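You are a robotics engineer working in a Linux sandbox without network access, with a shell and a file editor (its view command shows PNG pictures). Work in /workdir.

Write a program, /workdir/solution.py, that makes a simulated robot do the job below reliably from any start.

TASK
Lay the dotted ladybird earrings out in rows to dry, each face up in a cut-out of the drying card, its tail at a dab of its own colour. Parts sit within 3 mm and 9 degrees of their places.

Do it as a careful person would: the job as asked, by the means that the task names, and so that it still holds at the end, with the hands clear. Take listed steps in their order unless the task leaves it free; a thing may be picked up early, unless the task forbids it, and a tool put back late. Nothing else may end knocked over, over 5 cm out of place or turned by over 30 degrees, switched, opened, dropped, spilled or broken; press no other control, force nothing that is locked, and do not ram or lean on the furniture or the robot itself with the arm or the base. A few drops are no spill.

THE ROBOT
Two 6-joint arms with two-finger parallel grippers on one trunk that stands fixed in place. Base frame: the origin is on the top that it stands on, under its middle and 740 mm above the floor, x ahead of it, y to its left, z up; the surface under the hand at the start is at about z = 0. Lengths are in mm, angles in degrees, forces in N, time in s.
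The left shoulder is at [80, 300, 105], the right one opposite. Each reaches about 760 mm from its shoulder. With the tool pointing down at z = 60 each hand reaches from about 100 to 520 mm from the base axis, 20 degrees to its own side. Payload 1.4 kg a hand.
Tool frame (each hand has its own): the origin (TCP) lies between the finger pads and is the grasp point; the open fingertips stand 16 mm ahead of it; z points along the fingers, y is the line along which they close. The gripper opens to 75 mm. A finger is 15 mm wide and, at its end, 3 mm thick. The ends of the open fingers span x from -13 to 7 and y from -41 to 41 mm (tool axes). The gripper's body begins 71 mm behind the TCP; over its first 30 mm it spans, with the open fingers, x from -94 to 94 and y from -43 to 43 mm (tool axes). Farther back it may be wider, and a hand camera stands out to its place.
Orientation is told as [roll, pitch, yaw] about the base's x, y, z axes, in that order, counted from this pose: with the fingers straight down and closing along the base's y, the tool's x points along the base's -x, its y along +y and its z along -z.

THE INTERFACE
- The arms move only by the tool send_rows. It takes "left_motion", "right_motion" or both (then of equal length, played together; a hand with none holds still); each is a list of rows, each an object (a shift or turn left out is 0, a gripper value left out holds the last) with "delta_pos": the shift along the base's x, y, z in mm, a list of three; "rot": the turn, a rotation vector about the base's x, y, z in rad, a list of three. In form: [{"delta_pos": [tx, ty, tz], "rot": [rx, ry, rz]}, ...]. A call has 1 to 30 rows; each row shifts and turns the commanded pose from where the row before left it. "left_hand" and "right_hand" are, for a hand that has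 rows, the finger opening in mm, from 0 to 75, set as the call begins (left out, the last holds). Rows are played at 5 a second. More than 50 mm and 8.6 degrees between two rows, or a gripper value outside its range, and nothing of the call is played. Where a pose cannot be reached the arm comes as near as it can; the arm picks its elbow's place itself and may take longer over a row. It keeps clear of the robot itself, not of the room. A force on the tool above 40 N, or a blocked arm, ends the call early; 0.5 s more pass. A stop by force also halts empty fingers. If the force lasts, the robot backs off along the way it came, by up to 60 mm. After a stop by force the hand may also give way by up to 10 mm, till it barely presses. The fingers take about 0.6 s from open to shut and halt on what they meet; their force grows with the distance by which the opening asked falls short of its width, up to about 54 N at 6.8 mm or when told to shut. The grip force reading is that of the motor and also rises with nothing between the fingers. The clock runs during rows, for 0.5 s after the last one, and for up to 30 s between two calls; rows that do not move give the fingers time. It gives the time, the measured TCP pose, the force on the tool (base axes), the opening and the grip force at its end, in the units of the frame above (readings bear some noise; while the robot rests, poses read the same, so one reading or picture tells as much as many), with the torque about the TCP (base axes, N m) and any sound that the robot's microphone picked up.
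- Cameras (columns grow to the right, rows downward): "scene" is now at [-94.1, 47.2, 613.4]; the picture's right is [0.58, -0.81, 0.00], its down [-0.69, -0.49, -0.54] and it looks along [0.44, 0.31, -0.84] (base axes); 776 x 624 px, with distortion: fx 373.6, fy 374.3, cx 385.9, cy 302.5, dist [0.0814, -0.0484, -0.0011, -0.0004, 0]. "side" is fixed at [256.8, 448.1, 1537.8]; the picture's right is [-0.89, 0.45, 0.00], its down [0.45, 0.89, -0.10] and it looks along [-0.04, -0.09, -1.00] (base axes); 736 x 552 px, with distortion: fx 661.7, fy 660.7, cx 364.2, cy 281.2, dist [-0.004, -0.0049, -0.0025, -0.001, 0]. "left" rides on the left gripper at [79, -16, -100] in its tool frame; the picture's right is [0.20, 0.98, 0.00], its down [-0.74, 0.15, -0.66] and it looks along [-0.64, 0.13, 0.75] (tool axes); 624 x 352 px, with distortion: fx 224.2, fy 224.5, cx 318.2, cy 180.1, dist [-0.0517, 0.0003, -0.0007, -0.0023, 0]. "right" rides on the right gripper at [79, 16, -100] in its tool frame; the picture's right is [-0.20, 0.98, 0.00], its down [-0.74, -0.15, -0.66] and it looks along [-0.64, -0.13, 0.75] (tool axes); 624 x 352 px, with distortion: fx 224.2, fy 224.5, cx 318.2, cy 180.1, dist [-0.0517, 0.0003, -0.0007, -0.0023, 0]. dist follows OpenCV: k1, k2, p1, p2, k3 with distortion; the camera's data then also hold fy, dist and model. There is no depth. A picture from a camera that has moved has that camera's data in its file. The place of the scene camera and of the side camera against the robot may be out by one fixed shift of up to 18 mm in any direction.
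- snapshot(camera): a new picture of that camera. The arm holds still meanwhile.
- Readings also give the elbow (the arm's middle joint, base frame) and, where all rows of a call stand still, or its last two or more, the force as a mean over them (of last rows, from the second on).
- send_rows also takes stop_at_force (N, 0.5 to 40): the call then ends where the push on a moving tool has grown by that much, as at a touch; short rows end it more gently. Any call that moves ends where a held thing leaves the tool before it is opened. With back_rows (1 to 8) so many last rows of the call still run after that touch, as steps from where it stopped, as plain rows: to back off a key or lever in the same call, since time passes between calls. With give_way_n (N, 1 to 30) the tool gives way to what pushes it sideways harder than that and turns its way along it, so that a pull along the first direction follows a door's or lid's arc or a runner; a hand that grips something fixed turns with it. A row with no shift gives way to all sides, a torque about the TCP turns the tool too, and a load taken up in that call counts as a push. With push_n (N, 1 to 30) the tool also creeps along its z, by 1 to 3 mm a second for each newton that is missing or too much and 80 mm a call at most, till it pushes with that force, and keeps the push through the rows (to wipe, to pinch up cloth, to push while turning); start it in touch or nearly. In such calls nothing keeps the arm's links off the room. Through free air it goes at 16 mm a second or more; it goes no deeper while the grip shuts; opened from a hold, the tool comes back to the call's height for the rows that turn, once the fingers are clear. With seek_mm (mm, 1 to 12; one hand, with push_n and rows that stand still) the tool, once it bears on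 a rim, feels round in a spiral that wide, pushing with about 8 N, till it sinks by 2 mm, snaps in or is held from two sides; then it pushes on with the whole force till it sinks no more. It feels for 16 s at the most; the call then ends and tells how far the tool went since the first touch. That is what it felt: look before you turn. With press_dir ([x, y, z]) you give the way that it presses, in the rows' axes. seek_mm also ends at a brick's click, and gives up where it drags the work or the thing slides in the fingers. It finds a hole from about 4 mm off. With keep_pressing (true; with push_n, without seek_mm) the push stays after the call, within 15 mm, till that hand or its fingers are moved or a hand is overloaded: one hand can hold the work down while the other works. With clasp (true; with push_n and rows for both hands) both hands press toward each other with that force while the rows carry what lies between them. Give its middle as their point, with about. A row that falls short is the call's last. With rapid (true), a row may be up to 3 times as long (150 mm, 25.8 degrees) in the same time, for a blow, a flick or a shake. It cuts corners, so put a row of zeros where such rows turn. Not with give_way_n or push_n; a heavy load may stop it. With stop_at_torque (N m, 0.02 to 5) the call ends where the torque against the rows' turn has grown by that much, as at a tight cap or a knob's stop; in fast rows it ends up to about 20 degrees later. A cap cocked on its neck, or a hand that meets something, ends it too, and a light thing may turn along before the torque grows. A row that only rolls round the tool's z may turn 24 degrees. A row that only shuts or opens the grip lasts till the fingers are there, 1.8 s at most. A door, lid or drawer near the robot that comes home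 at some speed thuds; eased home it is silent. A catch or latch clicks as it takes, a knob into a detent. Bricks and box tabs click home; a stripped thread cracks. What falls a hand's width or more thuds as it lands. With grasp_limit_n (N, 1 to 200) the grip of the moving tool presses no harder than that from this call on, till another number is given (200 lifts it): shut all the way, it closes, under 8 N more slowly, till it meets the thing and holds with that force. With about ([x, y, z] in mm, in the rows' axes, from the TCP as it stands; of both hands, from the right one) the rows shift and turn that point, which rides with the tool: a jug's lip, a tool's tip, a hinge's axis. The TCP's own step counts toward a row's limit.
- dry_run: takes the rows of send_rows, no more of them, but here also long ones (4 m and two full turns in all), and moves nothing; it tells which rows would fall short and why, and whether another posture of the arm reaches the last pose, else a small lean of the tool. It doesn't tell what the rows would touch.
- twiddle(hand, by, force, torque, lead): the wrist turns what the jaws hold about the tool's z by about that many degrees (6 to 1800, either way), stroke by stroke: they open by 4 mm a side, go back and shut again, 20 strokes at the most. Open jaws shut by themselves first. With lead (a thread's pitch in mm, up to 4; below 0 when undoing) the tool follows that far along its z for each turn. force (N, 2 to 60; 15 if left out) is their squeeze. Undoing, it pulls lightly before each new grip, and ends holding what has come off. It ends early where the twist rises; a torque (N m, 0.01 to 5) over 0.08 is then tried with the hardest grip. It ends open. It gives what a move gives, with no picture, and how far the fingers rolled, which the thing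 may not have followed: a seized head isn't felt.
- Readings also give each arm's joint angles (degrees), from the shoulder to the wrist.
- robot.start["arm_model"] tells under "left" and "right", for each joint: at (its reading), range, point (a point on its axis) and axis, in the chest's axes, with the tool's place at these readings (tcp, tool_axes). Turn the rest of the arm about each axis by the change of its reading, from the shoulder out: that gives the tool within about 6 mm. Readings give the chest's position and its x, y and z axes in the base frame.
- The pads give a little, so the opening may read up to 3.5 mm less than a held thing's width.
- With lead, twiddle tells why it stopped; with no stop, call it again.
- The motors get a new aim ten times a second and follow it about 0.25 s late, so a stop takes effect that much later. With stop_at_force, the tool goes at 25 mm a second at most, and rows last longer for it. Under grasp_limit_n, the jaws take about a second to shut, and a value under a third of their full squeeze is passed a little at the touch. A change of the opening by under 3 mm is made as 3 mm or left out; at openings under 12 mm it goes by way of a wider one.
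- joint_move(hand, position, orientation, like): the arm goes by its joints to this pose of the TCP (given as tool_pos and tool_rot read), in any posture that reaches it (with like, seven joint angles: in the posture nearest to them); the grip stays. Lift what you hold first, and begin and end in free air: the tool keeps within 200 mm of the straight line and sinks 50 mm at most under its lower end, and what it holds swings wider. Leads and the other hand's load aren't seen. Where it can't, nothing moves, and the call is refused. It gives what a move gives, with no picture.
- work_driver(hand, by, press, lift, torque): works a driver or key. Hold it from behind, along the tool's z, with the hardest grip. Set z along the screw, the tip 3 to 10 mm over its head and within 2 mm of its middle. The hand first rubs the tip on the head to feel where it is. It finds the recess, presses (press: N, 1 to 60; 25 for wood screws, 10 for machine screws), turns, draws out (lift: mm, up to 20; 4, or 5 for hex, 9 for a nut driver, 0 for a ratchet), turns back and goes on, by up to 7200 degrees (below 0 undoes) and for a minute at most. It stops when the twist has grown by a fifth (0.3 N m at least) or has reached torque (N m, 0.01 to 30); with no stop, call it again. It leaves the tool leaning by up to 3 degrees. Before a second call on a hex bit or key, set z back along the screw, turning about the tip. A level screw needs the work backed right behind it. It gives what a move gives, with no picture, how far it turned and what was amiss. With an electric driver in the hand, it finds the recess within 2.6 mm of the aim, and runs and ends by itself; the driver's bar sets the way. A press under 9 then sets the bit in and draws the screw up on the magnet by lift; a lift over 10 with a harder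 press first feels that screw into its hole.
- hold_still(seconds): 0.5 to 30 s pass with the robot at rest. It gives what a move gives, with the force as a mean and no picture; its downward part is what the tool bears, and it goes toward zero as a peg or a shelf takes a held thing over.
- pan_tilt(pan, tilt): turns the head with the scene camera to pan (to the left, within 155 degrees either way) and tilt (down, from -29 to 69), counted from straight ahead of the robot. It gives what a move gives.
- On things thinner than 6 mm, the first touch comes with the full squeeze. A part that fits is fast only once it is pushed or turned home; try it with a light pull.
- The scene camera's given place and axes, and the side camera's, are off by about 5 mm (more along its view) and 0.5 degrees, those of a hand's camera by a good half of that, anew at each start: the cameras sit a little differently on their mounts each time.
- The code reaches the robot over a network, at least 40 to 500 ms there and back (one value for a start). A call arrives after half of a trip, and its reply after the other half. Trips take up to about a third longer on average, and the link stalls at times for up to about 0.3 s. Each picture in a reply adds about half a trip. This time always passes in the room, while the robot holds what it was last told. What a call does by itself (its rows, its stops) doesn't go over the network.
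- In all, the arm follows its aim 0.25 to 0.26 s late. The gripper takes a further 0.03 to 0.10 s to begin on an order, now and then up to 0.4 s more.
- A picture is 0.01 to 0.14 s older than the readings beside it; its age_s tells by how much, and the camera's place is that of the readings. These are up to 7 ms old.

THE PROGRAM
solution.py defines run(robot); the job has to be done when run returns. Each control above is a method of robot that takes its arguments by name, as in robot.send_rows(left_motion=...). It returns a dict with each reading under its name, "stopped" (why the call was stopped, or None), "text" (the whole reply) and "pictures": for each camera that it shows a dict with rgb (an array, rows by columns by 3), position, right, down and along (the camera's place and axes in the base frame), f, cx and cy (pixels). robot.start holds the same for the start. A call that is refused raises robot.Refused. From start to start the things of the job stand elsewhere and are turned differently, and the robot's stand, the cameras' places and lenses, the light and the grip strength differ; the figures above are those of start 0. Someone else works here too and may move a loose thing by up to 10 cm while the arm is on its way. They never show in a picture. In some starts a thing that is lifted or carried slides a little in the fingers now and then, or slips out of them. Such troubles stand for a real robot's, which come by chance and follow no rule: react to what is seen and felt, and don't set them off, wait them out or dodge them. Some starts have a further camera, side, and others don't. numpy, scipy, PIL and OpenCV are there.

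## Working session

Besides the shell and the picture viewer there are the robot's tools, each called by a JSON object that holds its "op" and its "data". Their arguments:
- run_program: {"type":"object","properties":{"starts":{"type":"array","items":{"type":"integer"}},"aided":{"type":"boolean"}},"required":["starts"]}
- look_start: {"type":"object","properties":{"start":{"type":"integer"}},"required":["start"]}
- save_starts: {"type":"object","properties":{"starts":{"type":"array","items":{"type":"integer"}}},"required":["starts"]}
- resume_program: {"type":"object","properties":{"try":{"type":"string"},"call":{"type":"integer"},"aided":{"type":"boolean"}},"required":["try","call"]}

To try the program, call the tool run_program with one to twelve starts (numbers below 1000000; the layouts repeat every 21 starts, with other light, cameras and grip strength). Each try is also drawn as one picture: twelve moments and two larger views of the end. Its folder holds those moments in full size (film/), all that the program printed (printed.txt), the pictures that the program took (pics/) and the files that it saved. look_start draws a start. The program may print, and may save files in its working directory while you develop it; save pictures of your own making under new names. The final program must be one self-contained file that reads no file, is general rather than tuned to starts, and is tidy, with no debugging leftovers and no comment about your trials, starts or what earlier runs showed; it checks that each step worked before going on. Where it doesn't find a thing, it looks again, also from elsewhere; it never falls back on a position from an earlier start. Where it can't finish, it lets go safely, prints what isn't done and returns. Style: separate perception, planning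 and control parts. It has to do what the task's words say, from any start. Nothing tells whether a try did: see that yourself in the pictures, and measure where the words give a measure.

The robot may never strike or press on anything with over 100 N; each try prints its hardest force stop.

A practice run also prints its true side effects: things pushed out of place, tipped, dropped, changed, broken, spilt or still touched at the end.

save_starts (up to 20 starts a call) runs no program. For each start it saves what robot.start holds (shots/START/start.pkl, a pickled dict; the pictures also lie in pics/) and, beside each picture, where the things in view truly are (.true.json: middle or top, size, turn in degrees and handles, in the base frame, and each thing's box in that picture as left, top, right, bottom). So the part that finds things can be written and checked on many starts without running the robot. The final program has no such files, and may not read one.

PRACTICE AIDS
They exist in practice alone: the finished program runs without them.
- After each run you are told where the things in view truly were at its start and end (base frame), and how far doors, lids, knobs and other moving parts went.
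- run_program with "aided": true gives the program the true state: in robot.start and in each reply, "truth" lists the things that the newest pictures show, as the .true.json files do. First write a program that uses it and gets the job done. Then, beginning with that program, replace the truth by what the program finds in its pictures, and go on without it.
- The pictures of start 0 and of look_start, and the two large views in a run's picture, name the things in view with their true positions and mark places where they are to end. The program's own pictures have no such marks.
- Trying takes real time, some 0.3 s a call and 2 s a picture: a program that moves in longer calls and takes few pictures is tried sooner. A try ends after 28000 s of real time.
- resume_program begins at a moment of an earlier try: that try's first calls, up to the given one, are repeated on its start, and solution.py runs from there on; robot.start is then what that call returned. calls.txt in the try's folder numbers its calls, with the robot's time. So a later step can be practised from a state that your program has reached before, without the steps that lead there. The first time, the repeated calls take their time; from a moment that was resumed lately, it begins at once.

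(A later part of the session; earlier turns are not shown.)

```bash
cd /workdir; cat src/50_plan.py
```

```text
# ======================================================================================
# Planning
# ======================================================================================

WIDE_OPEN, OPEN = 75.0, 30.0
HOVER, DROP = 36.0, SLOT_DEPTH + 2.0
HOME, UPRIGHT, PARK = rad(np.array([(0, -20, 110, 82, 0, 0), (0, -36, 88, 10, 0, 0), (0, -50, 58, 10, 0, 0)]))
LOOP = np.array([23.5, 0.0, 0.0])
BARRED = 1000.0               # the cost from which a posture may not be used


def grasp_pose(turn, pitch):
    """The tool in an earring's frame, with the lowest part of the fingertips beside the body's middle."""
    turn, pitch = np.broadcast_arrays(turn, pitch)
    axes = axis_turn(2, turn) @ axis_turn(1, pitch) @ TOOL_DOWN
    along = -4.5 * np.clip(pitch / rad(15), -1, 1)
    anchor = TIP + along[..., None] * (1, 0, 0)
    height = (6.2 - np.abs(along)) * np.abs(np.sin(pitch))
    return pose(axes, height[..., None] * (0, 0, 1) - (axes @ anchor[..., None])[..., 0])


def grasp_choices():
    """All grasps of the body, what each costs to pick with, and what more to seat with.

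    Midway between across and lengthwise, the oval body would be squeezed out of the fingers.
    """
    end, skew, pitch = (grid.ravel() for grid in np.meshgrid(
        (0, 180), (0, 13, -13, 26, -26, 39, -39, 66, -66, 78, -78, 90), (0, 10, -10, 20, -20, 29, -29, 33, -38, -45)))
    askew = np.minimum((skew / 22) ** 2, 3.5 + ((90 - np.abs(skew)) / 22) ** 2)
    picking = askew + (pitch / 20) ** 2 + np.sqrt(askew) * np.abs(pitch) / 27 + 0.7 * np.maximum(-30 - pitch, 0)
    seating = (skew / 16) ** 2 + (np.minimum(pitch, 0) / 13) ** 2 + (np.maximum(pitch, 0) / 30) ** 2
    seating[(np.abs(skew) > 45) | (pitch < -30)] = np.inf
    return grasp_pose(rad(end + skew), rad(pitch)), picking, seating


def loop_choices():
    """All ways to stand the shut fingertips in the hook's loop, what each costs, and where it puts the wrist."""
    turn, pitch, lean = (grid.ravel() for grid in np.meshgrid(
        np.arange(0, 360, 15), (0, 10, 20, 29, 33), (0, 10, -10, 20, -20, 30, -30)))
    axes = pose(axis_turn(2, rad(turn)) @ axis_turn(1, rad(pitch)) @ axis_turn(0, rad(lean)) @ TOOL_DOWN)
    ends = apply(axes, TIP + np.mgrid[-6.2:6:25j, -3:3:13j, 0:1].reshape(3, -1).T)
    below_wire = ends[..., 2:] < ends[..., 2:].min(1, keepdims=True) + 2 * HOOK_HEIGHT
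    least, most = np.where(below_wire, ends, np.inf).min(1), np.where(below_wire, ends, -np.inf).max(1)
    grips = pose(place=LOOP - np.c_[(least + most)[:, :2] / 2, least[:, 2]]) @ axes
    length, width, _ = (most - least).T
    costs = (lean / 14) ** 2 + (np.maximum(width - 6, 0) / 0.7) ** 2 + (np.maximum(length - 7, 0) / 3) ** 2
    usable = costs < 7
    return grips[usable], costs[usable], apply(grips[usable], -WRIST_TO_TCP[None])[:, 0] - LOOP


GRASPS, PICK_COSTS, SEAT_COSTS = grasp_choices()
LOOP_GRIPS, LOOP_COSTS, LOOP_WRISTS = loop_choices()
EARRING_SPHERES = np.array([(-1.5, 0, 0, 10), (2.5, 0, 0, 10), (18, 0, -3, 6), (27, 0, -3, 6)], float)


def nearness(clearance, least, ample, scale):
    """A cost that starts below the ample clearance and bars what is below the least."""
    return (np.maximum(ample - clearance, 0) / scale) ** 2 + BARRED * (clearance < least)


def evenly(kinematics, path):
    """A dense path thinned out to one posture a row, slower toward its ends."""
    tools = kinematics.tool(path)
    steps = pose_step(inverse(tools[:-1]) @ tools[1:])
    rows = np.max([np.linalg.norm(steps[:, :3], axis=1) / 34, np.linalg.norm(steps[:, 3:], axis=1) / rad(6.5),
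                   np.abs(np.diff(path, axis=0)).max(1) / rad(6.5)], 0)
    along = np.r_[0, np.cumsum(rows + 1e-6)]
    inner = np.linspace(0, along[-1], int(along[-1]) + 2)
    stops = np.r_[0.4 * inner[1], inner[1:-1], along[-1] - 0.4 * inner[1], along[-1]]
    return np.stack([np.interp(stops, along, joint) for joint in path.T], -1)


@dataclass
class Transfer:
    """One move of an earring: into a cut-out, or to a spot on the table where it is easier to take."""
    arm: object
    grasp: np.ndarray
    cost: float
    slot: int = None
    spot: np.ndarray = None
    dragged: bool = False     # whether it is drawn along by its hook instead of being lifted


class Planner:
    """Chooses postures and paths that keep clear of the robot, the room and the work."""

    RELAY_COST, DRAG_COST, SWITCH_COST = 4.0, 7.0, 3.0
    VIEW_SHIFTS = np.array([(x, y, 0.0) for x, ys in ((0, (0, 60, -60, 110, -110)), (45, (0, 70, -70)), (-70, (0,)))
                            for y in ys])
    VIA_LEAST = np.r_[-np.pi, 130, HOVER + CARD_TOP, rad([135, -35, -110])]
    VIA_MOST = np.r_[np.pi, 470, 220, rad([215, 35, 110])]
    VIA_SPREAD = np.r_[rad(14), 60, 35, rad([14, 12, 35])]

    def __init__(self, scene, arms):
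        self.scene, self.arms = scene, arms
        self.rng = np.random.default_rng(0)
        self.failures = []

    def avoid(self, arm, links, cost=12):
        """Note a posture at which something went wrong."""
        if np.isfinite(links).all():
            self.failures.append((arm, links, cost))

    @staticmethod
    def bulk(arm, joints, opening):
        """Centres and radii of the spheres that fill hand, wrist and forearm, in that order."""
        _, fore, wrist, tool = arm.kinematics.frames(joints)
        parts = ((tool, hand_spheres(opening, arm.model.mount[:3, 3])), (wrist, WRIST_SPHERES), (fore, FORE_SPHERES))
        return (np.concatenate([apply(frame, spheres[:, :3]) for frame, spheres in parts], -2),
                np.concatenate([spheres[:, 3] for _, spheres in parts]))

    def robot_clearance(self, arm, links, opening):
        """How near the arm comes to itself, the stands, the mast and the other, parked arm.

        Round the postures that dry runs have refused, it is taken to come that much nearer.
        """
        asked, links = len(links), np.vstack([links, *arm.refused])
        centres, radii = self.bulk(arm, links, opening)
        count = len(radii) - len(FORE_SPHERES) - 2
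        hand = apply(inverse(arm.kinematics.frames(links)[0]), centres[:, :count])
        own = np.minimum(to_segment(hand, *UPPER_ARM[:2]) - UPPER_ARM[2],
                         np.linalg.norm(hand, axis=-1) - SHOULDER_RADIUS) - radii[:count]
        other = next(each for each in self.arms if each is not arm).kinematics
        capsules = [MAST, MAST_FOOT, *arm_capsules(other, PARK)[:4]]
        for foot in (each.kinematics.base * (1, 1, 0) for each in self.arms):
            capsules += [(foot + STAND[0], foot + STAND[1], STAND[2]), (foot + (0, 0, 104), foot + (0, 0, 106), 57.0)]
        gaps = np.min([to_segment(centres, a, b) - radius for a, b, radius in capsules], 0) - radii
        clearance, overrated = np.split(np.minimum(own.min(-1), gaps.min(-1)), [asked])
        likeness = np.exp(-(cdist(links[:asked], links[asked:]) / rad(14)) ** 2)
        return clearance - (likeness * (overrated + 8)).max(1, initial=0)

    def work_clearance(self, centres, radii, spare):
        """How near the hand comes to the card, the earrings but the spare one, and the table."""
        bottoms = centres[..., 2] - radii
        clearance = bottoms[:, FINGERTIP_SPHERES:].min(-1) - 4
        poses, spheres = np.nonzero(bottoms < 26)
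        points = centres[poses, spheres]
        gaps = to_box(apply(inverse(self.scene.card), points) + (0, 0, 20), np.r_[CARD_HALF, 20])
        gaps[(spheres < FINGERTIP_SPHERES) & (gaps > -2.5 + radii[spheres]) & (points[:, 2] > CARD_TOP)] = np.inf
        lumps = apply(self.scene.others(spare), EARRING_SPHERES[:, :3])
        for lump, radius in zip(np.moveaxis(lumps, 1, 0), EARRING_SPHERES[:, 3]):
            gaps = np.minimum(gaps, cdist(points, lump).min(-1, initial=np.inf) - radius)
        np.minimum.at(clearance, poses, gaps - radii[spheres])
        return clearance

    def mistrust(self, arm, links):
        """A cost for how like these postures are to those at which something went wrong."""
        return sum(cost * np.exp(-((links - failed) ** 2).sum(-1) / rad(14) ** 2)
                   for failed_arm, failed, cost in self.failures if failed_arm is arm)

    def risk(self, arm, links, opening=OPEN, spare=None, most_mistrust=np.inf):
        """A cost for how near these postures come to the joints' ends, to obstacles and to past failures."""
        slack = arm.kinematics.slack(links)
        risks, usable = np.full(slack.shape, np.inf), slack > rad(1.5)
        links = links[usable]
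        centres, radii = self.bulk(arm, arm.model.true_joints(links), opening)
        centres = apply(arm.model.stand, centres)
        doubt = 0.0 if arm.calibrated else 25.0
        room = self.scene.room
        risks[usable] = (nearness(np.degrees(slack[usable]), 4, 10, 3)
                         + nearness(self.robot_clearance(arm, links, opening), -2, 22, 6)
                         + nearness((room.wall_clearance(centres) - radii).min(-1) - doubt, 2, 35, 7)
                         + nearness((room.clearance(centres) - radii).min(-1) - doubt, -25, 30, 9)
                         + nearness(self.work_clearance(centres, radii, spare), -np.inf, 5, 1.5)
                         + np.minimum(self.mistrust(arm, links), most_mistrust))
        return risks

    def grasp_risk(self, arm, tools, spare):
        """The risk of coming down to these tool poses from above."""
        links = arm.model.solve(np.array([tools, raised(tools, HOVER)]))
        reach = np.linalg.norm(tools[..., :2, 3] - arm.kinematics.base[:2], axis=-1)
        return self.risk(arm, links, OPEN, spare).max(0) + (reach / 400) ** 4

    def switch_cost(self, arm):
        return self.SWITCH_COST * (arm.parked + (not arm.calibrated))

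    def pick_costs(self, earring, places):
        """For each arm, the cost of each grasp of the earring if it lay at these places."""
        return np.array([self.grasp_risk(arm, places[..., None, :, :] @ GRASPS, earring) + PICK_COSTS
                         + self.switch_cost(arm) for arm in self.arms])

    def transfer(self, earring):
        """The best next transfer that takes this earring toward a cut-out of its colour, or None."""
        picks = self.pick_costs(earring, earring.place)
        on_table = earring.place[2, 3] == 0
        drag_cost = self.DRAG_COST * (1 + earring.handled / 3)
        if on_table and picks.min() > drag_cost:
            drag = self.drag(earring, drag_cost)
            if drag.cost < min(picks.min(), BARRED):
                return drag
        slots = self.scene.open_slots(earring.colour)
        seats = raised(self.scene.card @ SEATS[slots], DROP)[:, None] @ GRASPS
        puts = [self.grasp_risk(arm, seats, earring) + SEAT_COSTS for arm in self.arms]
        options = []
        if on_table:
            for arm, pick, put in zip(self.arms, picks, puts):
                slot, grasp = np.unravel_index(np.argmin(pick + put), put.shape)
                options.append(Transfer(arm, GRASPS[grasp], (pick + put)[slot, grasp], slot=slots[slot]))
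        relay_cost = self.RELAY_COST * (1 + earring.handled)
        if all(option.cost > picks.min() + np.min(puts) + relay_cost for option in options):
            options += self.relays(earring, picks, [put.min(0) + PICK_COSTS for put in puts], relay_cost)
        return min((option for option in options if option.cost < BARRED), key=lambda o: o.cost, default=None)

    def drag(self, earring, drag_cost):
        """The best way to draw the earring along with the shut fingertips in its hook, counting the next pick.

        The wrist has to lead, or the fingertips would dig into the table.
        """
        ways = axis_turn(2, rad([-40, -20, 0, 20, 40]))[:, :, 0]
        spots = earring.place @ pose(place=40 * ways)
        cramped = self.elbow_room(apply(spots, EARRING_SPHERES[:, :3]), earring).min(1) < 6
        onward = self.pick_costs(earring, spots).min((0, 2)) + BARRED * cramped + (ways[:, 1] / 0.6) ** 2
        trailing = ways @ LOOP_WRISTS.T < 15
        options = []
        for arm in self.arms:
            first = self.grasp_risk(arm, earring.place @ LOOP_GRIPS, earring)
            best = np.argsort(first + LOOP_COSTS + BARRED * trailing.all(0))[:40]
            risks = np.maximum(first[best], self.grasp_risk(arm, spots[:, None] @ LOOP_GRIPS[best], earring))
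            total = risks + LOOP_COSTS[best] + onward[:, None] + BARRED * trailing[:, best]
            spot, grip = np.unravel_index(total.argmin(), total.shape)
            cost = total[spot, grip] + drag_cost + self.switch_cost(arm)
            options.append(Transfer(arm, LOOP_GRIPS[best[grip]], cost, spot=spots[spot], dragged=True))
        return min(options, key=lambda option: option.cost)

    def relays(self, earring, picks, puts, relay_cost):
        """For each arm, the best way to lay the earring where it can be taken for its cut-out."""
        spots = self.free_spots(earring, 40)
        carry = (apart(spots, earring.place) + apart(spots, self.scene.card)) / 400

        def costs(arm, grasp_costs):
            best = np.argsort(grasp_costs)[:4]
            best = best[grasp_costs[best] < BARRED]
            table = np.full((len(spots), len(GRASPS)), np.inf)
            table[:, best] = self.grasp_risk(arm, spots[:, None] @ GRASPS[best], earring) + grasp_costs[best]
            return table

        onward = [costs(arm, put).min(1) for arm, put in zip(self.arms, puts)]
        options = []
        for arm, pick in zip(self.arms, picks):
            rest = np.min([cost + self.SWITCH_COST * (other is not arm) for other, cost in zip(self.arms, onward)], 0)
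            total = costs(arm, pick) + (rest + carry + relay_cost)[:, None]
            if total.size:
                spot, grasp = np.unravel_index(total.argmin(), total.shape)
                options.append(Transfer(arm, GRASPS[grasp], total[spot, grasp], spot=spots[spot]))
        return options

    def from_stands(self, points):
        return np.min([to_box((points - arm.kinematics.base)[..., :2], PLATE_HALF) for arm in self.arms], 0)

    def elbow_room(self, points, earring):
        """How much bare table there is round these points, this earring aside."""
        room = self.scene.room
        others = np.linalg.norm(points[..., None, :] - self.scene.others(earring)[:, :3, 3], axis=-1)
        return np.min([self.scene.from_card(points), room.clearance(points) - 15, room.wall_clearance(points) - 40,
                       others.min(-1, initial=np.inf) - 15, self.from_stands(points)], 0)

    def free_spots(self, earring, count):
        """Poses on roomy parts of the table, spread out from near the earring, in all turns."""
        points = np.mgrid[120:500:20, -700:700:20, 0:1].reshape(3, -1).T.astype(float)
        points = points[~self.scene.unseen[self.scene.room.top.cells(points)]]
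        room = self.elbow_room(points, earring)
        points = points[room > min(50, np.percentile(room, 97))]
        ends = np.array([earring.place[:3, 3], self.scene.card[:3, 3]])
        chosen = []
        for point in points[np.argsort(cdist(points, ends) @ (1.0, 0.7))]:
            if len(chosen) < count and all(np.linalg.norm(point - other) > 50 for other in chosen):
                chosen.append(point)
        x, y, _ = np.array(chosen).T[..., None]
        return flat_pose(x, y, rad(np.arange(0, 360, 24))).reshape(-1, 4, 4)

    def resting_spot(self, arm, earring, held):
        """The best place nearby to put a held earring down."""
        spots = self.free_spots(earring, 25)
        costs = self.grasp_risk(arm, spots @ inverse(held), earring) + apart(spots, arm.tool) / 100
        return spots[costs.argmin()]

    def in_sight(self, arm, cameras, points):
        """Which of the points the arm's camera has well in view from these poses."""
        seen = apply(inverse(cameras), points)
        clear = (np.abs(seen[..., :2]) < seen[..., 2:] * (1.15, 0.62)).all(-1)
        clear[clear] = ~hand_cover(arm.model.mount, OPEN, 3.0)(seen[clear])
        lines = points + np.multiply.outer(np.linspace(0.05, 1, 10), cameras[..., None, :3, 3] - points)
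        for base in (each.kinematics.base for each in self.arms):
            clear &= to_segment(lines, base * (1, 1, 0), base).min(0) > SHOULDER_RADIUS + 6
        return clear

    def view(self, arm, place, heights, slope=None):
        """The cost, the tool pose and the risk of this arm's best view of a place from one of these heights,
        near this slope of sight if one is given."""
        turn, pitch, height, shift = (grid.ravel() for grid in np.meshgrid(
            rad(np.arange(0, 360, 20)), rad([-30, -15, 0, 15, 30]), heights, np.arange(len(self.VIEW_SHIFTS))))
        shift = self.VIEW_SHIFTS[shift]
        tools = flat_pose(*place[:2], turn, place[2] + height) @ pose(place=shift) @ grasp_pose(0.0, pitch)
        links, cameras = arm.model.solve(tools), tools @ arm.model.mount
        links[~self.in_sight(arm, cameras, place[None] + DOME_MIDDLE)[:, 0]] = np.nan
        risks = self.risk(arm, links)
        costs = (risks + ((pitch - rad(8)) / rad(22)) ** 2 + np.abs(height - heights[0]) / 25
                 + (shift ** 2).sum(1) / 50 ** 2
                 + 0.5 * np.nan_to_num(np.abs(links - (HOME if arm.parked else arm.links)).max(1))
                 + np.linalg.norm(place[:2] - arm.kinematics.base[:2]) / 100 + self.switch_cost(arm))
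        if slope is not None:
            costs += (((sight_slope(cameras, place) - slope) / 0.17) ** 2).sum(1)
        return costs.min(), tools[costs.argmin()], risks[costs.argmin()]

    def remoteness(self, points):
        """The distance from the nearest arm, counted longer for an arm that isn't at work."""
        return np.min([np.linalg.norm((points - arm.kinematics.base)[..., :2], axis=-1) + 100 * self.switch_cost(arm)
                       for arm in self.arms], 0)

    def urgency(self, earring):
        """A rank for which earring to go on with: those already looked at, then the near ones."""
        place = earring.place[:3, 3]
        return earring.handled > 3, not earring.checked, self.scene.from_card(place)[0] > 340, self.remoteness(place)

    def lookouts(self):
        """Points to search with a hand's camera: those that the scene camera can't see, and all."""
        room = self.scene.room
        points = room.top.points[::6, ::6].reshape(-1, 3) * (1, 1, 0)
        reach = cdist(points, [arm.kinematics.base * (1, 1, 0) for arm in self.arms]).min(1)
        from_card, from_mast = self.scene.from_card(points), to_segment(points, *MAST_FOOT[:2]) - MAST_FOOT[2]
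        points = points[room.is_table(points) & (self.from_stands(points) > 8) & (from_mast > 25)
                        & (reach > 62) & (reach < 560) & (from_card > 8) & (from_card < 400)]
        return points[self.scene.unseen[room.top.cells(points)]], points

    def next_lookout(self, points):
        return points[np.argmin(self.remoteness(points) + self.scene.from_card(points))]

    def card_views(self, arm, count):
        """Safe tool poses, as unlike as can be, from which the hand's camera sees the card well."""
        size, card = 3000, self.scene.card
        turns = axis_turn(2, self.rng.uniform(-np.pi, np.pi, size))
        leans = step_pose(np.c_[np.zeros((size, 3)), self.rng.uniform(-1, 1, (size, 2)) * rad(22), np.zeros(size)])
        places = card[:3, 3] + np.c_[self.rng.normal(0, 110, (size, 2)), self.rng.uniform(70, 125, size)]
        tools = pose(turns, places) @ leans @ pose(TOOL_DOWN)
        links = arm.model.solve(tools)
        edges = apply(inverse(tools @ arm.model.mount) @ card, EDGE_POINTS[::8])
        shown = (np.abs(edges[..., :2]) < edges[..., 2:] * (1.3, 0.72)).all(-1)
        sight = (shown * np.minimum(220 / np.linalg.norm(edges, axis=-1), 1) ** 2).mean(1)
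        costs = self.risk(arm, links, WIDE_OPEN) + 12 * np.maximum(0.6 - sight, 0)
        pool = np.argsort(costs)[:max(4 * count, int((costs < 1).sum()))]
        pool = pool[costs[pool] < BARRED]
        chosen = list(pool[:1])
        while 0 < len(chosen) < count:
            chosen.append(pool[cdist(links[pool], links[chosen]).min(1).argmax()])
        return tools[sorted(chosen, key=lambda index: links[index, 5])]

    def route(self, arm, goal, opening, least_rounds):
        """Link angles, one a row, along a clear way to the goal links; None if none is found."""
        kinematics = arm.kinematics
        ends = np.array([arm.links, goal])
        first, last = kinematics.stance(ends)
        end_risks = self.risk(arm, ends, opening, most_mistrust=18)
        if not end_risks[1] < BARRED:
            return None
        allowed = np.interp(np.arange(1, 31), (0, 8, 22, 30), (min(end_risks[0], 2 * BARRED), 0, 0, end_risks[1]))
        allowed[:4] = min(end_risks[0], 2 * BARRED)

        def paths_by(vias, count):
            corners = np.concatenate([np.tile(first, (len(vias), 1, 1)), vias, np.tile(last, (len(vias), 1, 1))], 1)
            stances = np.linspace(corners[:, :-1], corners[:, 1:], count + 1, axis=2)[:, :, 1:]
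            return kinematics.posture(stances.reshape(len(vias), -1, 6))

        def judge(vias):
            paths = paths_by(vias, 10)
            risks = self.risk(arm, paths, opening, most_mistrust=18)
            excess = np.maximum(risks - allowed, 0).max(1)
            length = np.nan_to_num(np.linalg.norm(np.diff(paths, axis=1) * (2, 2, 2, 1, 1, 0.7), axis=-1)).sum(1)
            height = (arm.held is not None) * vias[..., 2].max(1) / 20
            return excess, excess + 2 * np.minimum(risks, BARRED).mean(1) + length + height

        best = np.linspace(first, last, 4)[1:3].clip(self.VIA_LEAST, self.VIA_MOST)
        (excess,), (cost,) = judge(best[None])
        spread = self.VIA_SPREAD
        for rounds in range(7):
            if excess < 1 and rounds >= least_rounds:
                break
            noise = 0.7 * (self.rng.normal(size=(70, 2, 6)) + self.rng.normal(size=(70, 1, 6)))
            vias = (best + spread * noise).clip(self.VIA_LEAST, self.VIA_MOST)
            excesses, costs = judge(vias)
            if costs.min() < cost:
                best, excess, cost = vias[costs.argmin()], excesses[costs.argmin()], costs.min()
            if cost < BARRED:
                spread = 0.7 * spread
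        if not excess < 25:
            return None
        return evenly(kinematics, np.vstack([arm.links, paths_by(best[None], 40)[0]]))
```

```bash
cd /workdir; cat src/45_scene.py src/60_control.py
```

```text
# ======================================================================================
# Perception: what is known of the scene
# ======================================================================================

SEATS = pose(place=SLOT_TAILS + (12.15, 0.0, -SLOT_DEPTH))
SEAT_PLAY = np.array([2.0, 2.0, rad(4)])
NECK = np.array([14.0, 0.0, HOOK_HEIGHT])
NECK_PLAY = 0.85              # the neck lies higher than this where the hook rests on the card's top


@dataclass(eq=False)
class Earring:
    """An earring that isn't seated yet."""
    place: np.ndarray
    colour: int
    checked: bool = False     # whether a hand's camera has shown how it lies
    handled: int = 0


class Scene:
    """The card, the earrings and the room, kept up to date from pictures."""

    def __init__(self):
        self.card = self.room = self.unseen = None
        self.head = HeadModel()
        self.votes = np.zeros((len(DABS), len(COLOURS)))
        self.filled = np.zeros(len(DABS), bool)
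        self.sightings = [[] for _ in DABS]   # for each cut-out: slopes of sight, and where the neck seemed to lie
        self.loose, self.false_spots, self.neutrals = [], [], {}

    @property
    def dabs(self):
        return np.where(self.votes.any(1), self.votes.argmax(1), -1)

    @property
    def seated(self):
        return self.card @ SEATS[self.filled]

    def open_slots(self, colour):
        return np.flatnonzero((self.dabs == colour) & ~self.filled)

    def from_card(self, points):
        return to_box(apply(inverse(self.card), np.atleast_2d(points))[..., :2], CARD_HALF)

    def resting(self, m):
        """The level pose on the table or on the card below this pose."""
        return levelled(m, CARD_TOP if self.from_card(m[:3, 3])[0] < 0 else 0.0)

    def others(self, earring=None):
        """The poses of all known earrings but this one."""
        return np.array([other.place for other in self.loose if other is not earring]
                        + list(self.seated)).reshape(-1, 4, 4)

    def count_dabs(self, picture, seen):
        read = read_dabs(picture, seen)
        shown = np.flatnonzero((read >= 0) & ~self.filled)
        self.votes[shown, read[shown]] += 1

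    def balance(self, picture, camera):
        """Set the picture's neutral colour from the bare table in it, else from the camera's last picture."""
        colour = table_colour(picture, self.card)
        if colour is not None:
            self.neutrals[camera] = colour
        picture.neutral = self.neutrals.get(camera, picture.neutral)

    def find_card(self, pictures):
        """Search scene pictures of the whole table for the card; returns whether it was found."""
        rough = search_card(pictures, (280.0, 0.0), (220.0, 620.0), rad(np.arange(0, 360, 4)))
        fits = [(settle_card(with_domes(picture, rough @ SEATS[self.filled]), inverse(picture.pose) @ rough, self.dabs),
                 picture) for picture in pictures]
        fits = sorted(((fit, picture) for fit, picture in fits if fit and fit.count > 120 and fit.share > 0.5),
                      key=lambda entry: -entry[0].count)
        if not fits:
            return False
        fit, picture = fits[0]
        if self.card is None:
            self.head.calibrate([(each.read_pose, other.seen) for other, each in fits
                                 if apart(each.pose @ other.seen, picture.pose @ fit.seen) < 30])
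        card = levelled(self.head.camera(picture.read_pose) @ fit.seen, CARD_TOP)
        if self.card is None or not same_place(card, self.card):
            self.card = card
        self.count_dabs(picture, fit.seen)
        return True

    def survey(self, pictures, extra):
        """Map the room and list the earrings from scene pictures; the extra ones only add earrings."""
        for picture in [*pictures, *extra]:
            picture.pose = self.head.camera(picture.read_pose)
        tops = [TopView(group, TABLE_MIDDLE, TABLE_HALF, 2.5, 3.0) for group in (pictures, extra) if group]
        spots = [spot for top in tops for spot in find_spots(top) if lies_on_table(top, spot[0])]
        eye = np.mean([each.pose[:3, 3] for each in pictures], 0)
        self.room = Room(tops[0], eye, self.card, [place for place, _ in spots])
        self.unseen = ~np.any([ndimage.binary_erosion(top.valid, iterations=4) for top in tops], 0)
        self.add_spots(spots)

    def add_spots(self, spots):
        """List the spots on the table that no known earring accounts for."""
        for place, colour in spots:
            here = flat_pose(*place[:2], 0.0)
            listed = np.array([*self.others(), *self.false_spots]).reshape(-1, 4, 4)
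            if self.room.is_table(place) and self.from_card(place)[0] > 4 and np.all(apart(listed, here) > 20):
                self.loose.append(Earring(here, int(colour)))

    def trusted(self, picture, fit, expected=False):
        """Whether a fit of the card is good; the dabs have to confirm it, unless it is clear and as expected."""
        if fit is None or fit.count < 70 or fit.share < 0.5:
            return False
        clear = expected and fit.count > 120 and fit.share > 0.7
        return dab_votes(picture, fit.seen, self.dabs) >= (0 if clear else 2)

    def sight_card(self, picture, search):
        """The card's pose in the frame of a hand's camera whose own pose is only roughly known, or None."""
        card = self.card
        if search:
            card = search_card([picture], card[:2, 3], (60.0, 60.0), yaw_of(card) + rad(np.arange(-10, 11, 2)))
        fit = settle_card(with_domes(picture, self.seated), inverse(picture.pose) @ card, self.dabs)
        if not self.trusted(picture, fit) or fit.count < 130:
            return None
        self.count_dabs(picture, fit.seen)
        return fit.seen

    def track_card(self, picture, held=None):
        """The card's pose as a hand's picture shows it near its last place; None if it isn't there."""
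        picture = with_domes(picture, [*self.seated] + ([] if held is None else [held]))
        seen = inverse(picture.pose) @ self.card
        fit = fit_card(picture, seen, (8, 6, 4, 2.5, 2))
        if not self.trusted(picture, fit, expected=True):
            fit = settle_card(picture, seen, self.dabs)
            if not self.trusted(picture, fit):
                return None
        self.card = levelled(picture.pose @ fit.seen, CARD_TOP)
        return picture.pose @ fit.seen

    def unlisted(self, picture, middle, spare=None):
        """Yield the fits of the earrings in a hand's picture that aren't listed, or are the spare one;
        those nearest to middle, a pose, come first."""
        top = TopView([picture], middle[:2, 3], (140.0, 140.0), 2.0, middle[2, 3] + 5)
        known = [*self.others(spare), *self.card @ pose(place=DABS)]
        guesses = [(self.resting(pose(place=place)), colour) for place, colour in find_spots(top)
                   if self.room.is_table(place) and apart(np.array(known), pose(place=place)).min() > 9]
        if spare is not None:
            guesses.append((spare.place, spare.colour))
        for guess, colour in sorted(guesses, key=lambda entry: apart(entry[0], middle))[:8]:
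            fit = fit_lying(picture, guess, colour, 6)
            if fit and np.all(apart(self.others(spare), picture.pose @ fit.seen) > 12):
                yield fit

    def find_earring(self, picture, earring):
        """Bring an earring's pose up to date from a hand's picture; returns whether it was found."""
        earring.checked = False
        for fit in self.unlisted(picture, earring.place, earring):
            place = self.resting(picture.pose @ fit.seen)
            if fit.colour == earring.colour or apart(place, earring.place) < 15:
                earring.place, earring.colour, earring.checked = place, fit.colour, True
                break
        return earring.checked

    def scan(self, picture, place):
        """List the earrings that a hand's picture shows round a place."""
        for fit in self.unlisted(picture, self.resting(pose(place=place))):
            self.loose.append(Earring(self.resting(picture.pose @ fit.seen), fit.colour))

    def reopen(self, slot):
        """Count a cut-out as open, and have it looked at for what may lie there."""
        self.filled[slot] = False
        self.loose.append(Earring(self.resting(self.card @ SEATS[slot]), self.dabs[slot]))

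    def slot_under(self, earring):
        """The open cut-out of its colour in or on which an earring lies, or None."""
        return next((slot for slot in self.open_slots(earring.colour)
                     if apart(self.card @ SEATS[slot], earring.place) < 8), None)

    def is_seated(self, picture, card, slot):
        """Whether a picture, which shows the card at this pose, and the earlier ones of a cut-out
        show an earring lying right down in it."""
        seat = card @ SEATS[slot]
        fit = fit_lying(picture, seat, self.dabs[slot], 4, rad(np.arange(-10, 11, 5)))
        if fit is None:
            return False
        camera = inverse(seat) @ picture.pose
        lying, slope = camera @ fit.seen, sight_slope(camera, NECK)
        if np.all(np.abs(slope) < (0.9, 0.45)):
            self.sightings[slot].append(np.r_[slope, apply(lying, NECK[None])[0, :2]])
        return np.all(np.abs(pose_step(lying)[[0, 1, 5]]) < SEAT_PLAY) and self.parallax(slot)[1] < NECK_PLAY

    def parallax(self, slot):
        """How unlike the views of a cut-out have been, and how far above its floor they put the earring's neck."""
        sightings = np.reshape(self.sightings[slot] or np.zeros(4), (-1, 4))
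        slopes, places = np.split(sightings - sightings.mean(0), 2, 1)
        spread = np.linalg.norm(slopes)
        return spread, (slopes * places).sum() / max(spread, 0.3) ** 2

    def new_slope(self, slot):
        """A slope of sight along a cut-out, from the end that it has been seen from least."""
        return self.card[:2, 0] * (-0.45 if sum(each[0] for each in self.sightings[slot]) > 0 else 0.45)


def same_place(a, b, shift=8.0, turn=rad(2.5)):
    return apart(a, b) < shift and abs(wrapped(yaw_of(a) - yaw_of(b))) < turn


def fit_held(picture, mount, held, colour):
    """Refine a held earring's pose in the tool frame; None if it doesn't show there."""
    seen = inverse(mount) @ held
    fit = EarringView(picture, seen, colour).refine(seen, (3, 1, 0, 0, 0, rad(8)))
    return mount @ fit.seen if fit.sound else None


# ======================================================================================
# Control
# ======================================================================================

class Setback(Exception):
    """A step didn't work out."""


class Unreachable(Setback):
    """A move was left out, as the arm can't make it."""


class Halted(Setback):
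    """A move ended early."""


class Blocked(Halted):
    """A move ended early on meeting something or on losing what was held."""


class Arm:
    """Moves one arm to true poses, making up for the friction in its joints.

    A joint follows its command only once that is ahead by more than its lag; with the command
    midway between the two lags it rests without creeping.
    """

    LAG = rad(np.array([[-0.68, -1.6, -1.05, -0.78, -0.8, -0.62], [0.68, 1.05, 1.05, 0.78, 0.8, 0.62]]))
    PULSE_GAIN = np.array([0.85, 0.9, 0.95, 0.42, 0.48, 0.48])
    PULSE_SCATTER = rad(np.array([0.12, 0.2, 0.2, 0.1, 0.06, 0.09]))
    ROW_SHIFT, ROW_TURN, CALL_ROWS = 45.0, rad(8), 30

    def __init__(self, robot, hand):
        self.robot, self.hand = robot, hand
        self.model = ArmModel(robot.start, hand)
        self.kinematics = self.model.kinematics
        self.lag = self.LAG.copy()
        self.parked = self.calibrated = False
        self.held = None                      # the pose, in the tool frame, of the earring in the fingers
        self.refused = []                     # the postures that dry runs have refused
        self.note(robot.start)
        self.start_from(self.read)

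    def start_from(self, joints):
        """Take it that the robot counts the next rows from this posture."""
        self.command, self.sent = joints, self.kinematics.tool(joints)

    def note(self, reply):
        self.read = self.kinematics.joints(read_tool(reply, self.hand))
        self.opening = reply[self.hand + "_opening"]

    @property
    def links(self):
        return self.model.links(self.read, self.command)

    @property
    def tool(self):
        return self.model.tool(self.links)

    def look(self):
        """A picture from the hand's camera, with its true pose."""
        picture = Picture(self.robot.snapshot(camera=self.hand)["pictures"][self.hand])
        self.read = self.kinematics.joints(picture.read_pose @ inverse(self.model.read_mount))
        picture.pose = self.tool @ self.model.mount
        picture.hidden = hand_cover(self.model.mount, self.opening)
        return picture

    def rows(self, commands):
        """The rows that lead on through these commands, and the tool pose at which they end.

        The robot rounds each row, so they are rounded here and each makes up for the one before.
        """
        rows, sent = [], self.sent
        for tool in self.kinematics.tool(commands):
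            shift, turn = (tool - sent)[:3, 3].round(1), pose_step(tool @ inverse(sent))[3:].round(4)
            sent = pose(Rotation.from_rotvec(turn).as_matrix() @ sent[:3, :3], sent[:3, 3] + shift)
            rows.append({"delta_pos": shift.tolist(), "rot": turn.tolist()})
        return {self.hand + "_motion": rows}, sent

    def subdivided(self, commands):
        """These joint commands, within the joints' ranges and with more between those too far apart for a row."""
        steps, last = [], self.command
        for command in np.clip(commands, self.kinematics.low + rad(0.5), self.kinematics.high - rad(0.5)):
            ends = self.kinematics.tool(np.array([last, command]))
            step = pose_step(inverse(ends[0]) @ ends[1])
            count = int(max(np.linalg.norm(step[:3]) / self.ROW_SHIFT, np.linalg.norm(step[3:]) / self.ROW_TURN)) + 1
            steps += list(np.linspace(last, command, count + 1)[1:])
            last = command
        return np.array(steps)

    def rehearse(self, commands):
        """Try these joint commands in a dry run, and note where it refuses them."""
        commands = commands[np.unique(np.linspace(0, len(commands) - 1, self.CALL_ROWS).round().astype(int))]
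        reply = self.robot.dry_run(**self.rows(commands)[0])
        short = re.search(r"would fall short\D*(\d+)", reply["text"])
        if short:
            self.refused.append(commands[:max(int(short[1]), 1)][-1])
            raise Unreachable("the arm would fall short")

    def play(self, commands, opening=None, rehearse=False):
        """Send the rows for these joint commands, after a dry run if asked."""
        if not np.isfinite(commands).all():
            raise Unreachable("the pose is out of reach")
        fingers = {} if opening is None else {self.hand + "_hand": float(opening)}
        commands = self.subdivided(commands)
        if rehearse:
            self.rehearse(commands)
        for part in np.split(commands, range(self.CALL_ROWS, len(commands), self.CALL_ROWS)):
            motion, sent = self.rows(part)
            reply = self.robot.send_rows(**motion, **fingers)
            self.command, self.sent = part[-1], sent
            self.note(reply)
            if reply["stopped"] or "out of reach" in reply["text"]:
                self.start_from(self.read)
                raise Blocked(reply["stopped"]) if reply["stopped"] else Halted("the arm fell short")

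    def follow(self, path, opening=None, rehearse=False):
        """Go through these link angles, one a row, and come to rest at the last."""
        start, middle = self.links, self.lag.mean(0)
        steps = np.diff(np.vstack([start, path]), axis=0)
        ways = np.where(np.abs(steps) > rad(0.01), np.sign(steps), 0)
        commands = path + middle + ways * (self.lag[1] - middle)
        self.play([*commands, *[commands[-1]] * 3, path[-1] + middle], opening, rehearse)
        self.learn(ways[-1], self.links - path[-1], 0.25)

    def glide(self, links, opening=None):
        """Turn all joints evenly to these link angles."""
        self.follow(evenly(self.kinematics, np.linspace(self.links, links, 40)), opening)

    def slide(self, tool, rehearse=False):
        """Go along a straight line to a true tool pose, slowly enough for the wrist to keep up."""
        start = self.tool
        way = pose_step(inverse(start) @ tool)
        count = int(max(np.linalg.norm(way[:3]) / 4, np.linalg.norm(way[3:]) / rad(2))) + 1
        self.follow(self.model.solve(start @ step_pose(np.arange(1, count + 1)[:, None] / count * way)),
                    rehearse=rehearse)

    def swing(self, joints):
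        """Go by the joints to a posture that lies in the arm's own plane, straight ahead."""
        tool = self.kinematics.tool(joints)
        turn = Rotation.from_matrix(tool[:3, :3] @ TOOL_DOWN).as_euler("xyz", degrees=True)
        shoulder, elbow, pitch = np.degrees(joints[1:4]).tolist()
        self.robot.joint_move(hand=self.hand, position=tool[:3, 3].tolist(), orientation=turn.tolist(),
                              like=[0.0, shoulder, 0.0, elbow, pitch, 90.0, 0.0])
        self.read = joints
        self.start_from(joints)

    def park(self):
        """From HOME, raise the arm out of the scene camera's view of the table."""
        self.glide(UPRIGHT)
        self.swing(PARK)
        self.parked = True

    def unpark(self):
        self.swing(UPRIGHT)
        self.parked = False
        self.glide(HOME)

    def pulse(self, step):
        """Move the links by a small step, with one row beyond their lags."""
        start, middle = self.links, self.lag.mean(0)
        lag, half = self.lag[1] - middle, np.abs(step) / self.PULSE_GAIN / 2
        height = np.sign(step) * (lag + half + np.sqrt(half * (half + 2 * lag)))
        self.play([start + middle + height] + [start + middle + step] * 2)
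        self.learn(np.sign(step), (self.links - start - step) / self.PULSE_GAIN, 0.2)

    def learn(self, ways, overshoot, rate):
        """Adjust the lags of the joints that moved by how far they overshot."""
        for side, way in enumerate((-1, 1)):
            lag = self.lag[side] - rate * (ways == way) * np.clip(overshoot, -rad(0.8), rad(0.8))
            self.lag[side] = np.clip(lag, self.LAG[side] - rad(0.5), self.LAG[side] + rad(0.5))

    def miss(self, links, grip, goal):
        """The shift and turn, in the goal's axes, by which the frame grip of the tool misses its goal."""
        return pose_step(inverse(goal) @ self.model.tool(links) @ grip)

    def fine_step(self, grip, goal, tolerance):
        """The step of those joints that promise to bring the miss down farthest.

        Height weighs extra, or a miss in it just beyond the tolerance would never be worth a step.
        """
        trials = self.links + np.vstack([np.zeros(6), 1e-4 * np.eye(6)])
        misses = self.miss(trials, grip, goal) / tolerance * (1, 1, 1.45, 1, 1, 1)
        effects = (misses[1:] - misses[0]).T / 1e-4
        scatter = ((effects * self.PULSE_SCATTER) ** 2).sum(0)
        best = (np.inf, None)
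        for code in range(1, 64):
            used = (code >> np.arange(6)) & 1 > 0
            step = np.zeros(6)
            step[used] = np.linalg.lstsq(effects[:, used], -misses[0], rcond=None)[0]
            cost = ((misses[0] + effects @ step) ** 2).sum() + scatter[used].sum()
            best = min(best, (cost, step), key=lambda entry: entry[0])
        return best[1] * min(1.0, rad(2.5) / max(np.abs(best[1]).max(), 1e-9))

    def settle(self, aim, tolerance, tries):
        """Pulse a frame of the tool to its goal, both as aim gives them; returns the last miss in
        units of the tolerance, which is eased for the later tries."""
        for attempt in range(tries + 1):
            grip, goal = aim()
            miss = np.abs(self.miss(self.links, grip, goal) / tolerance).max()
            if miss <= max(1.0, 0.5 + attempt / tries) or attempt == tries:
                return miss
            self.pulse(self.fine_step(grip, goal, tolerance))

    def touch_down(self, tool, press=4.0, tries=4):
        """Sink straight to a true tool pose and on, until the fingertips rest on something."""
        lag = self.lag.copy()
        for _ in range(tries):
            tool = raised(tool, -press)
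            try:
                self.slide(tool)
            except Blocked:
                return
            self.lag = lag.copy()
            if self.tool[2, 3] - tool[2, 3] > 0.6 * press:
                self.play([self.links + lag.mean(0)] * 2)
                return
        raise Setback("nothing to rest the fingers on")

    def scrape(self, shift, press=1.0):
        """Draw the fingertips along what they rest on."""
        lag = self.lag.copy()
        self.slide(pose(place=(*shift, -press)) @ self.tool)
        self.lag = lag

    def set_fingers(self, opening):
        self.play([self.command] * 3, opening)
```

View /workdir/runs/027_start137/film.png

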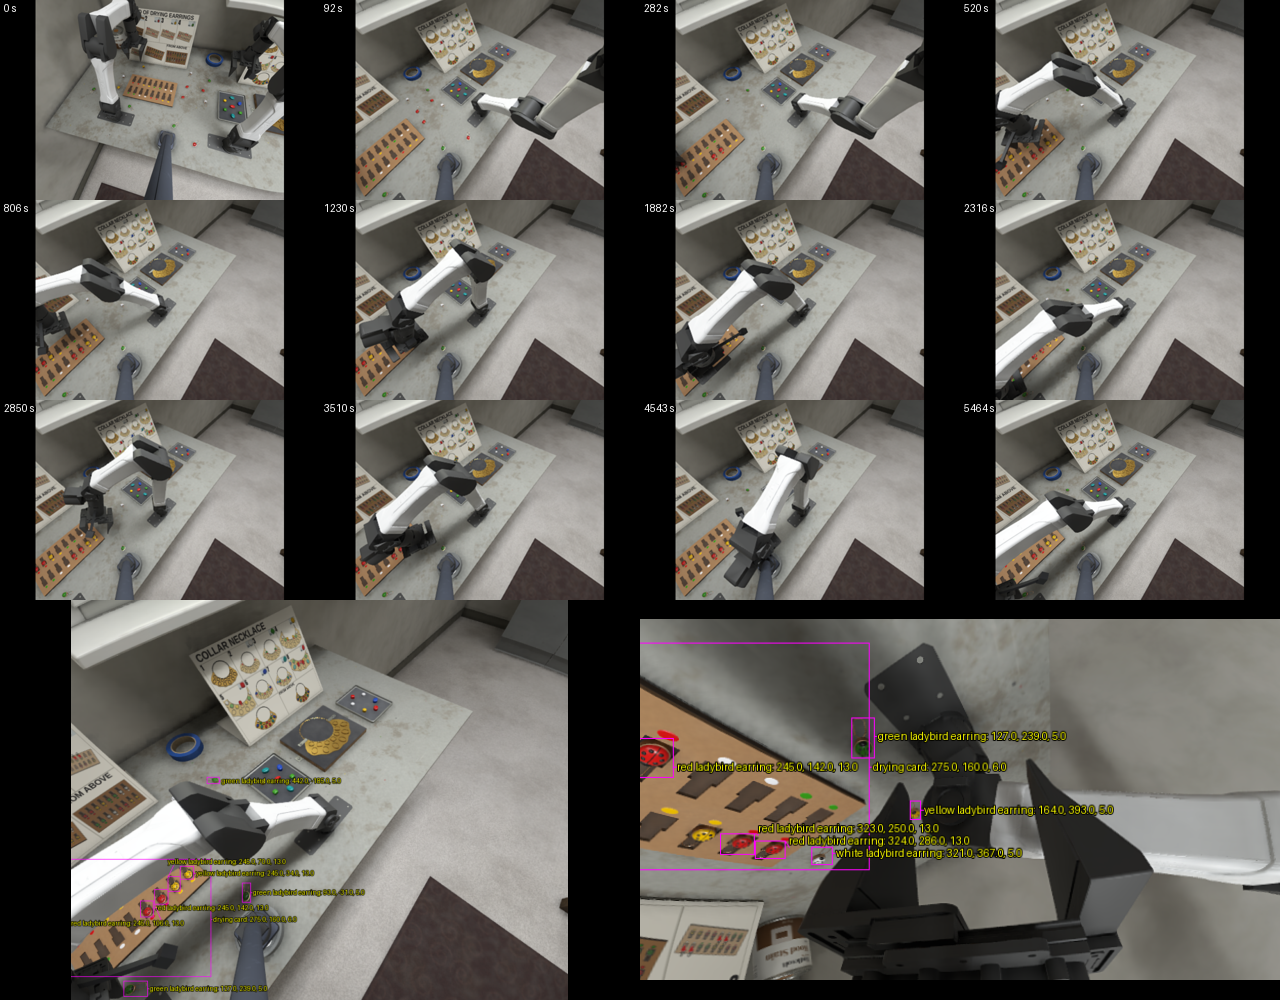

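```bash
cd /workdir; wc -l runs/027_start137/calls.txt; awk '{print $0}' runs/027_start137/calls.txt | cut -c1-140 | sed -n '330,420p'
```

```text
3331 runs/027_start137/calls.txt
330 499.4 s snapshot
331 499.6 s dry_run
332 502.6 s send_rows
333 502.7 s snapshot
334 502.9 s dry_run
335 506.1 s send_rows
336 506.2 s snapshot
337 506.4 s dry_run
338 509.8 s send_rows
339 509.9 s snapshot
340 510.2 s dry_run
341 513.5 s send_rows
342 513.6 s snapshot
343 513.9 s dry_run
344 516.9 s send_rows
345 516.9 s snapshot
346 517.2 s dry_run
347 520.4 s send_rows
348 520.4 s snapshot
349 521.0 s dry_run
350 527.6 s send_rows
351 530.3 s send_rows
352 530.4 s snapshot
353 530.8 s dry_run
354 534.0 s send_rows
355 534.1 s snapshot
356 534.5 s dry_run
357 538.1 s send_rows
358 538.1 s snapshot
359 538.5 s dry_run
360 542.5 s send_rows
361 542.5 s snapshot
362 542.8 s dry_run
363 546.4 s send_rows
364 546.5 s snapshot
365 546.7 s dry_run
366 549.9 s send_rows
367 550.0 s snapshot
368 550.2 s dry_run
369 553.4 s send_rows
370 553.5 s snapshot
371 553.8 s dry_run
372 557.1 s send_rows
373 557.2 s snapshot
374 557.5 s dry_run
375 562.9 s send_rows
376 563.1 s snapshot
377 563.5 s dry_run
378 569.4 s send_rows
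379 569.5 s snapshot
380 570.1 s dry_run
381 576.6 s send_rows
382 579.0 s send_rows
383 579.1 s snapshot
384 579.5 s dry_run
385 582.9 s send_rows
386 583.0 s snapshot
387 583.4 s dry_run
388 586.5 s send_rows
389 586.6 s snapshot
390 587.0 s dry_run
391 590.4 s send_rows
392 590.4 s snapshot
393 590.7 s dry_run
394 593.9 s send_rows
395 594.1 s snapshot
396 594.3 s dry_run
397 597.3 s send_rows
398 597.4 s snapshot
399 597.6 s dry_run
400 600.8 s send_rows
401 600.9 s snapshot
402 601.2 s dry_run
403 604.6 s send_rows
404 604.6 s snapshot
405 604.9 s dry_run
406 607.7 s send_rows
407 607.7 s snapshot
408 607.9 s dry_run
409 610.9 s send_rows
410 611.0 s snapshot
411 611.3 s dry_run
412 616.3 s send_rows
413 616.4 s snapshot
414 617.0 s dry_run
415 623.7 s send_rows
416 627.5 s send_rows
417 627.6 s snapshot
418 628.0 s dry_run
419 630.8 s send_rows
420 630.9 s snapshot
```

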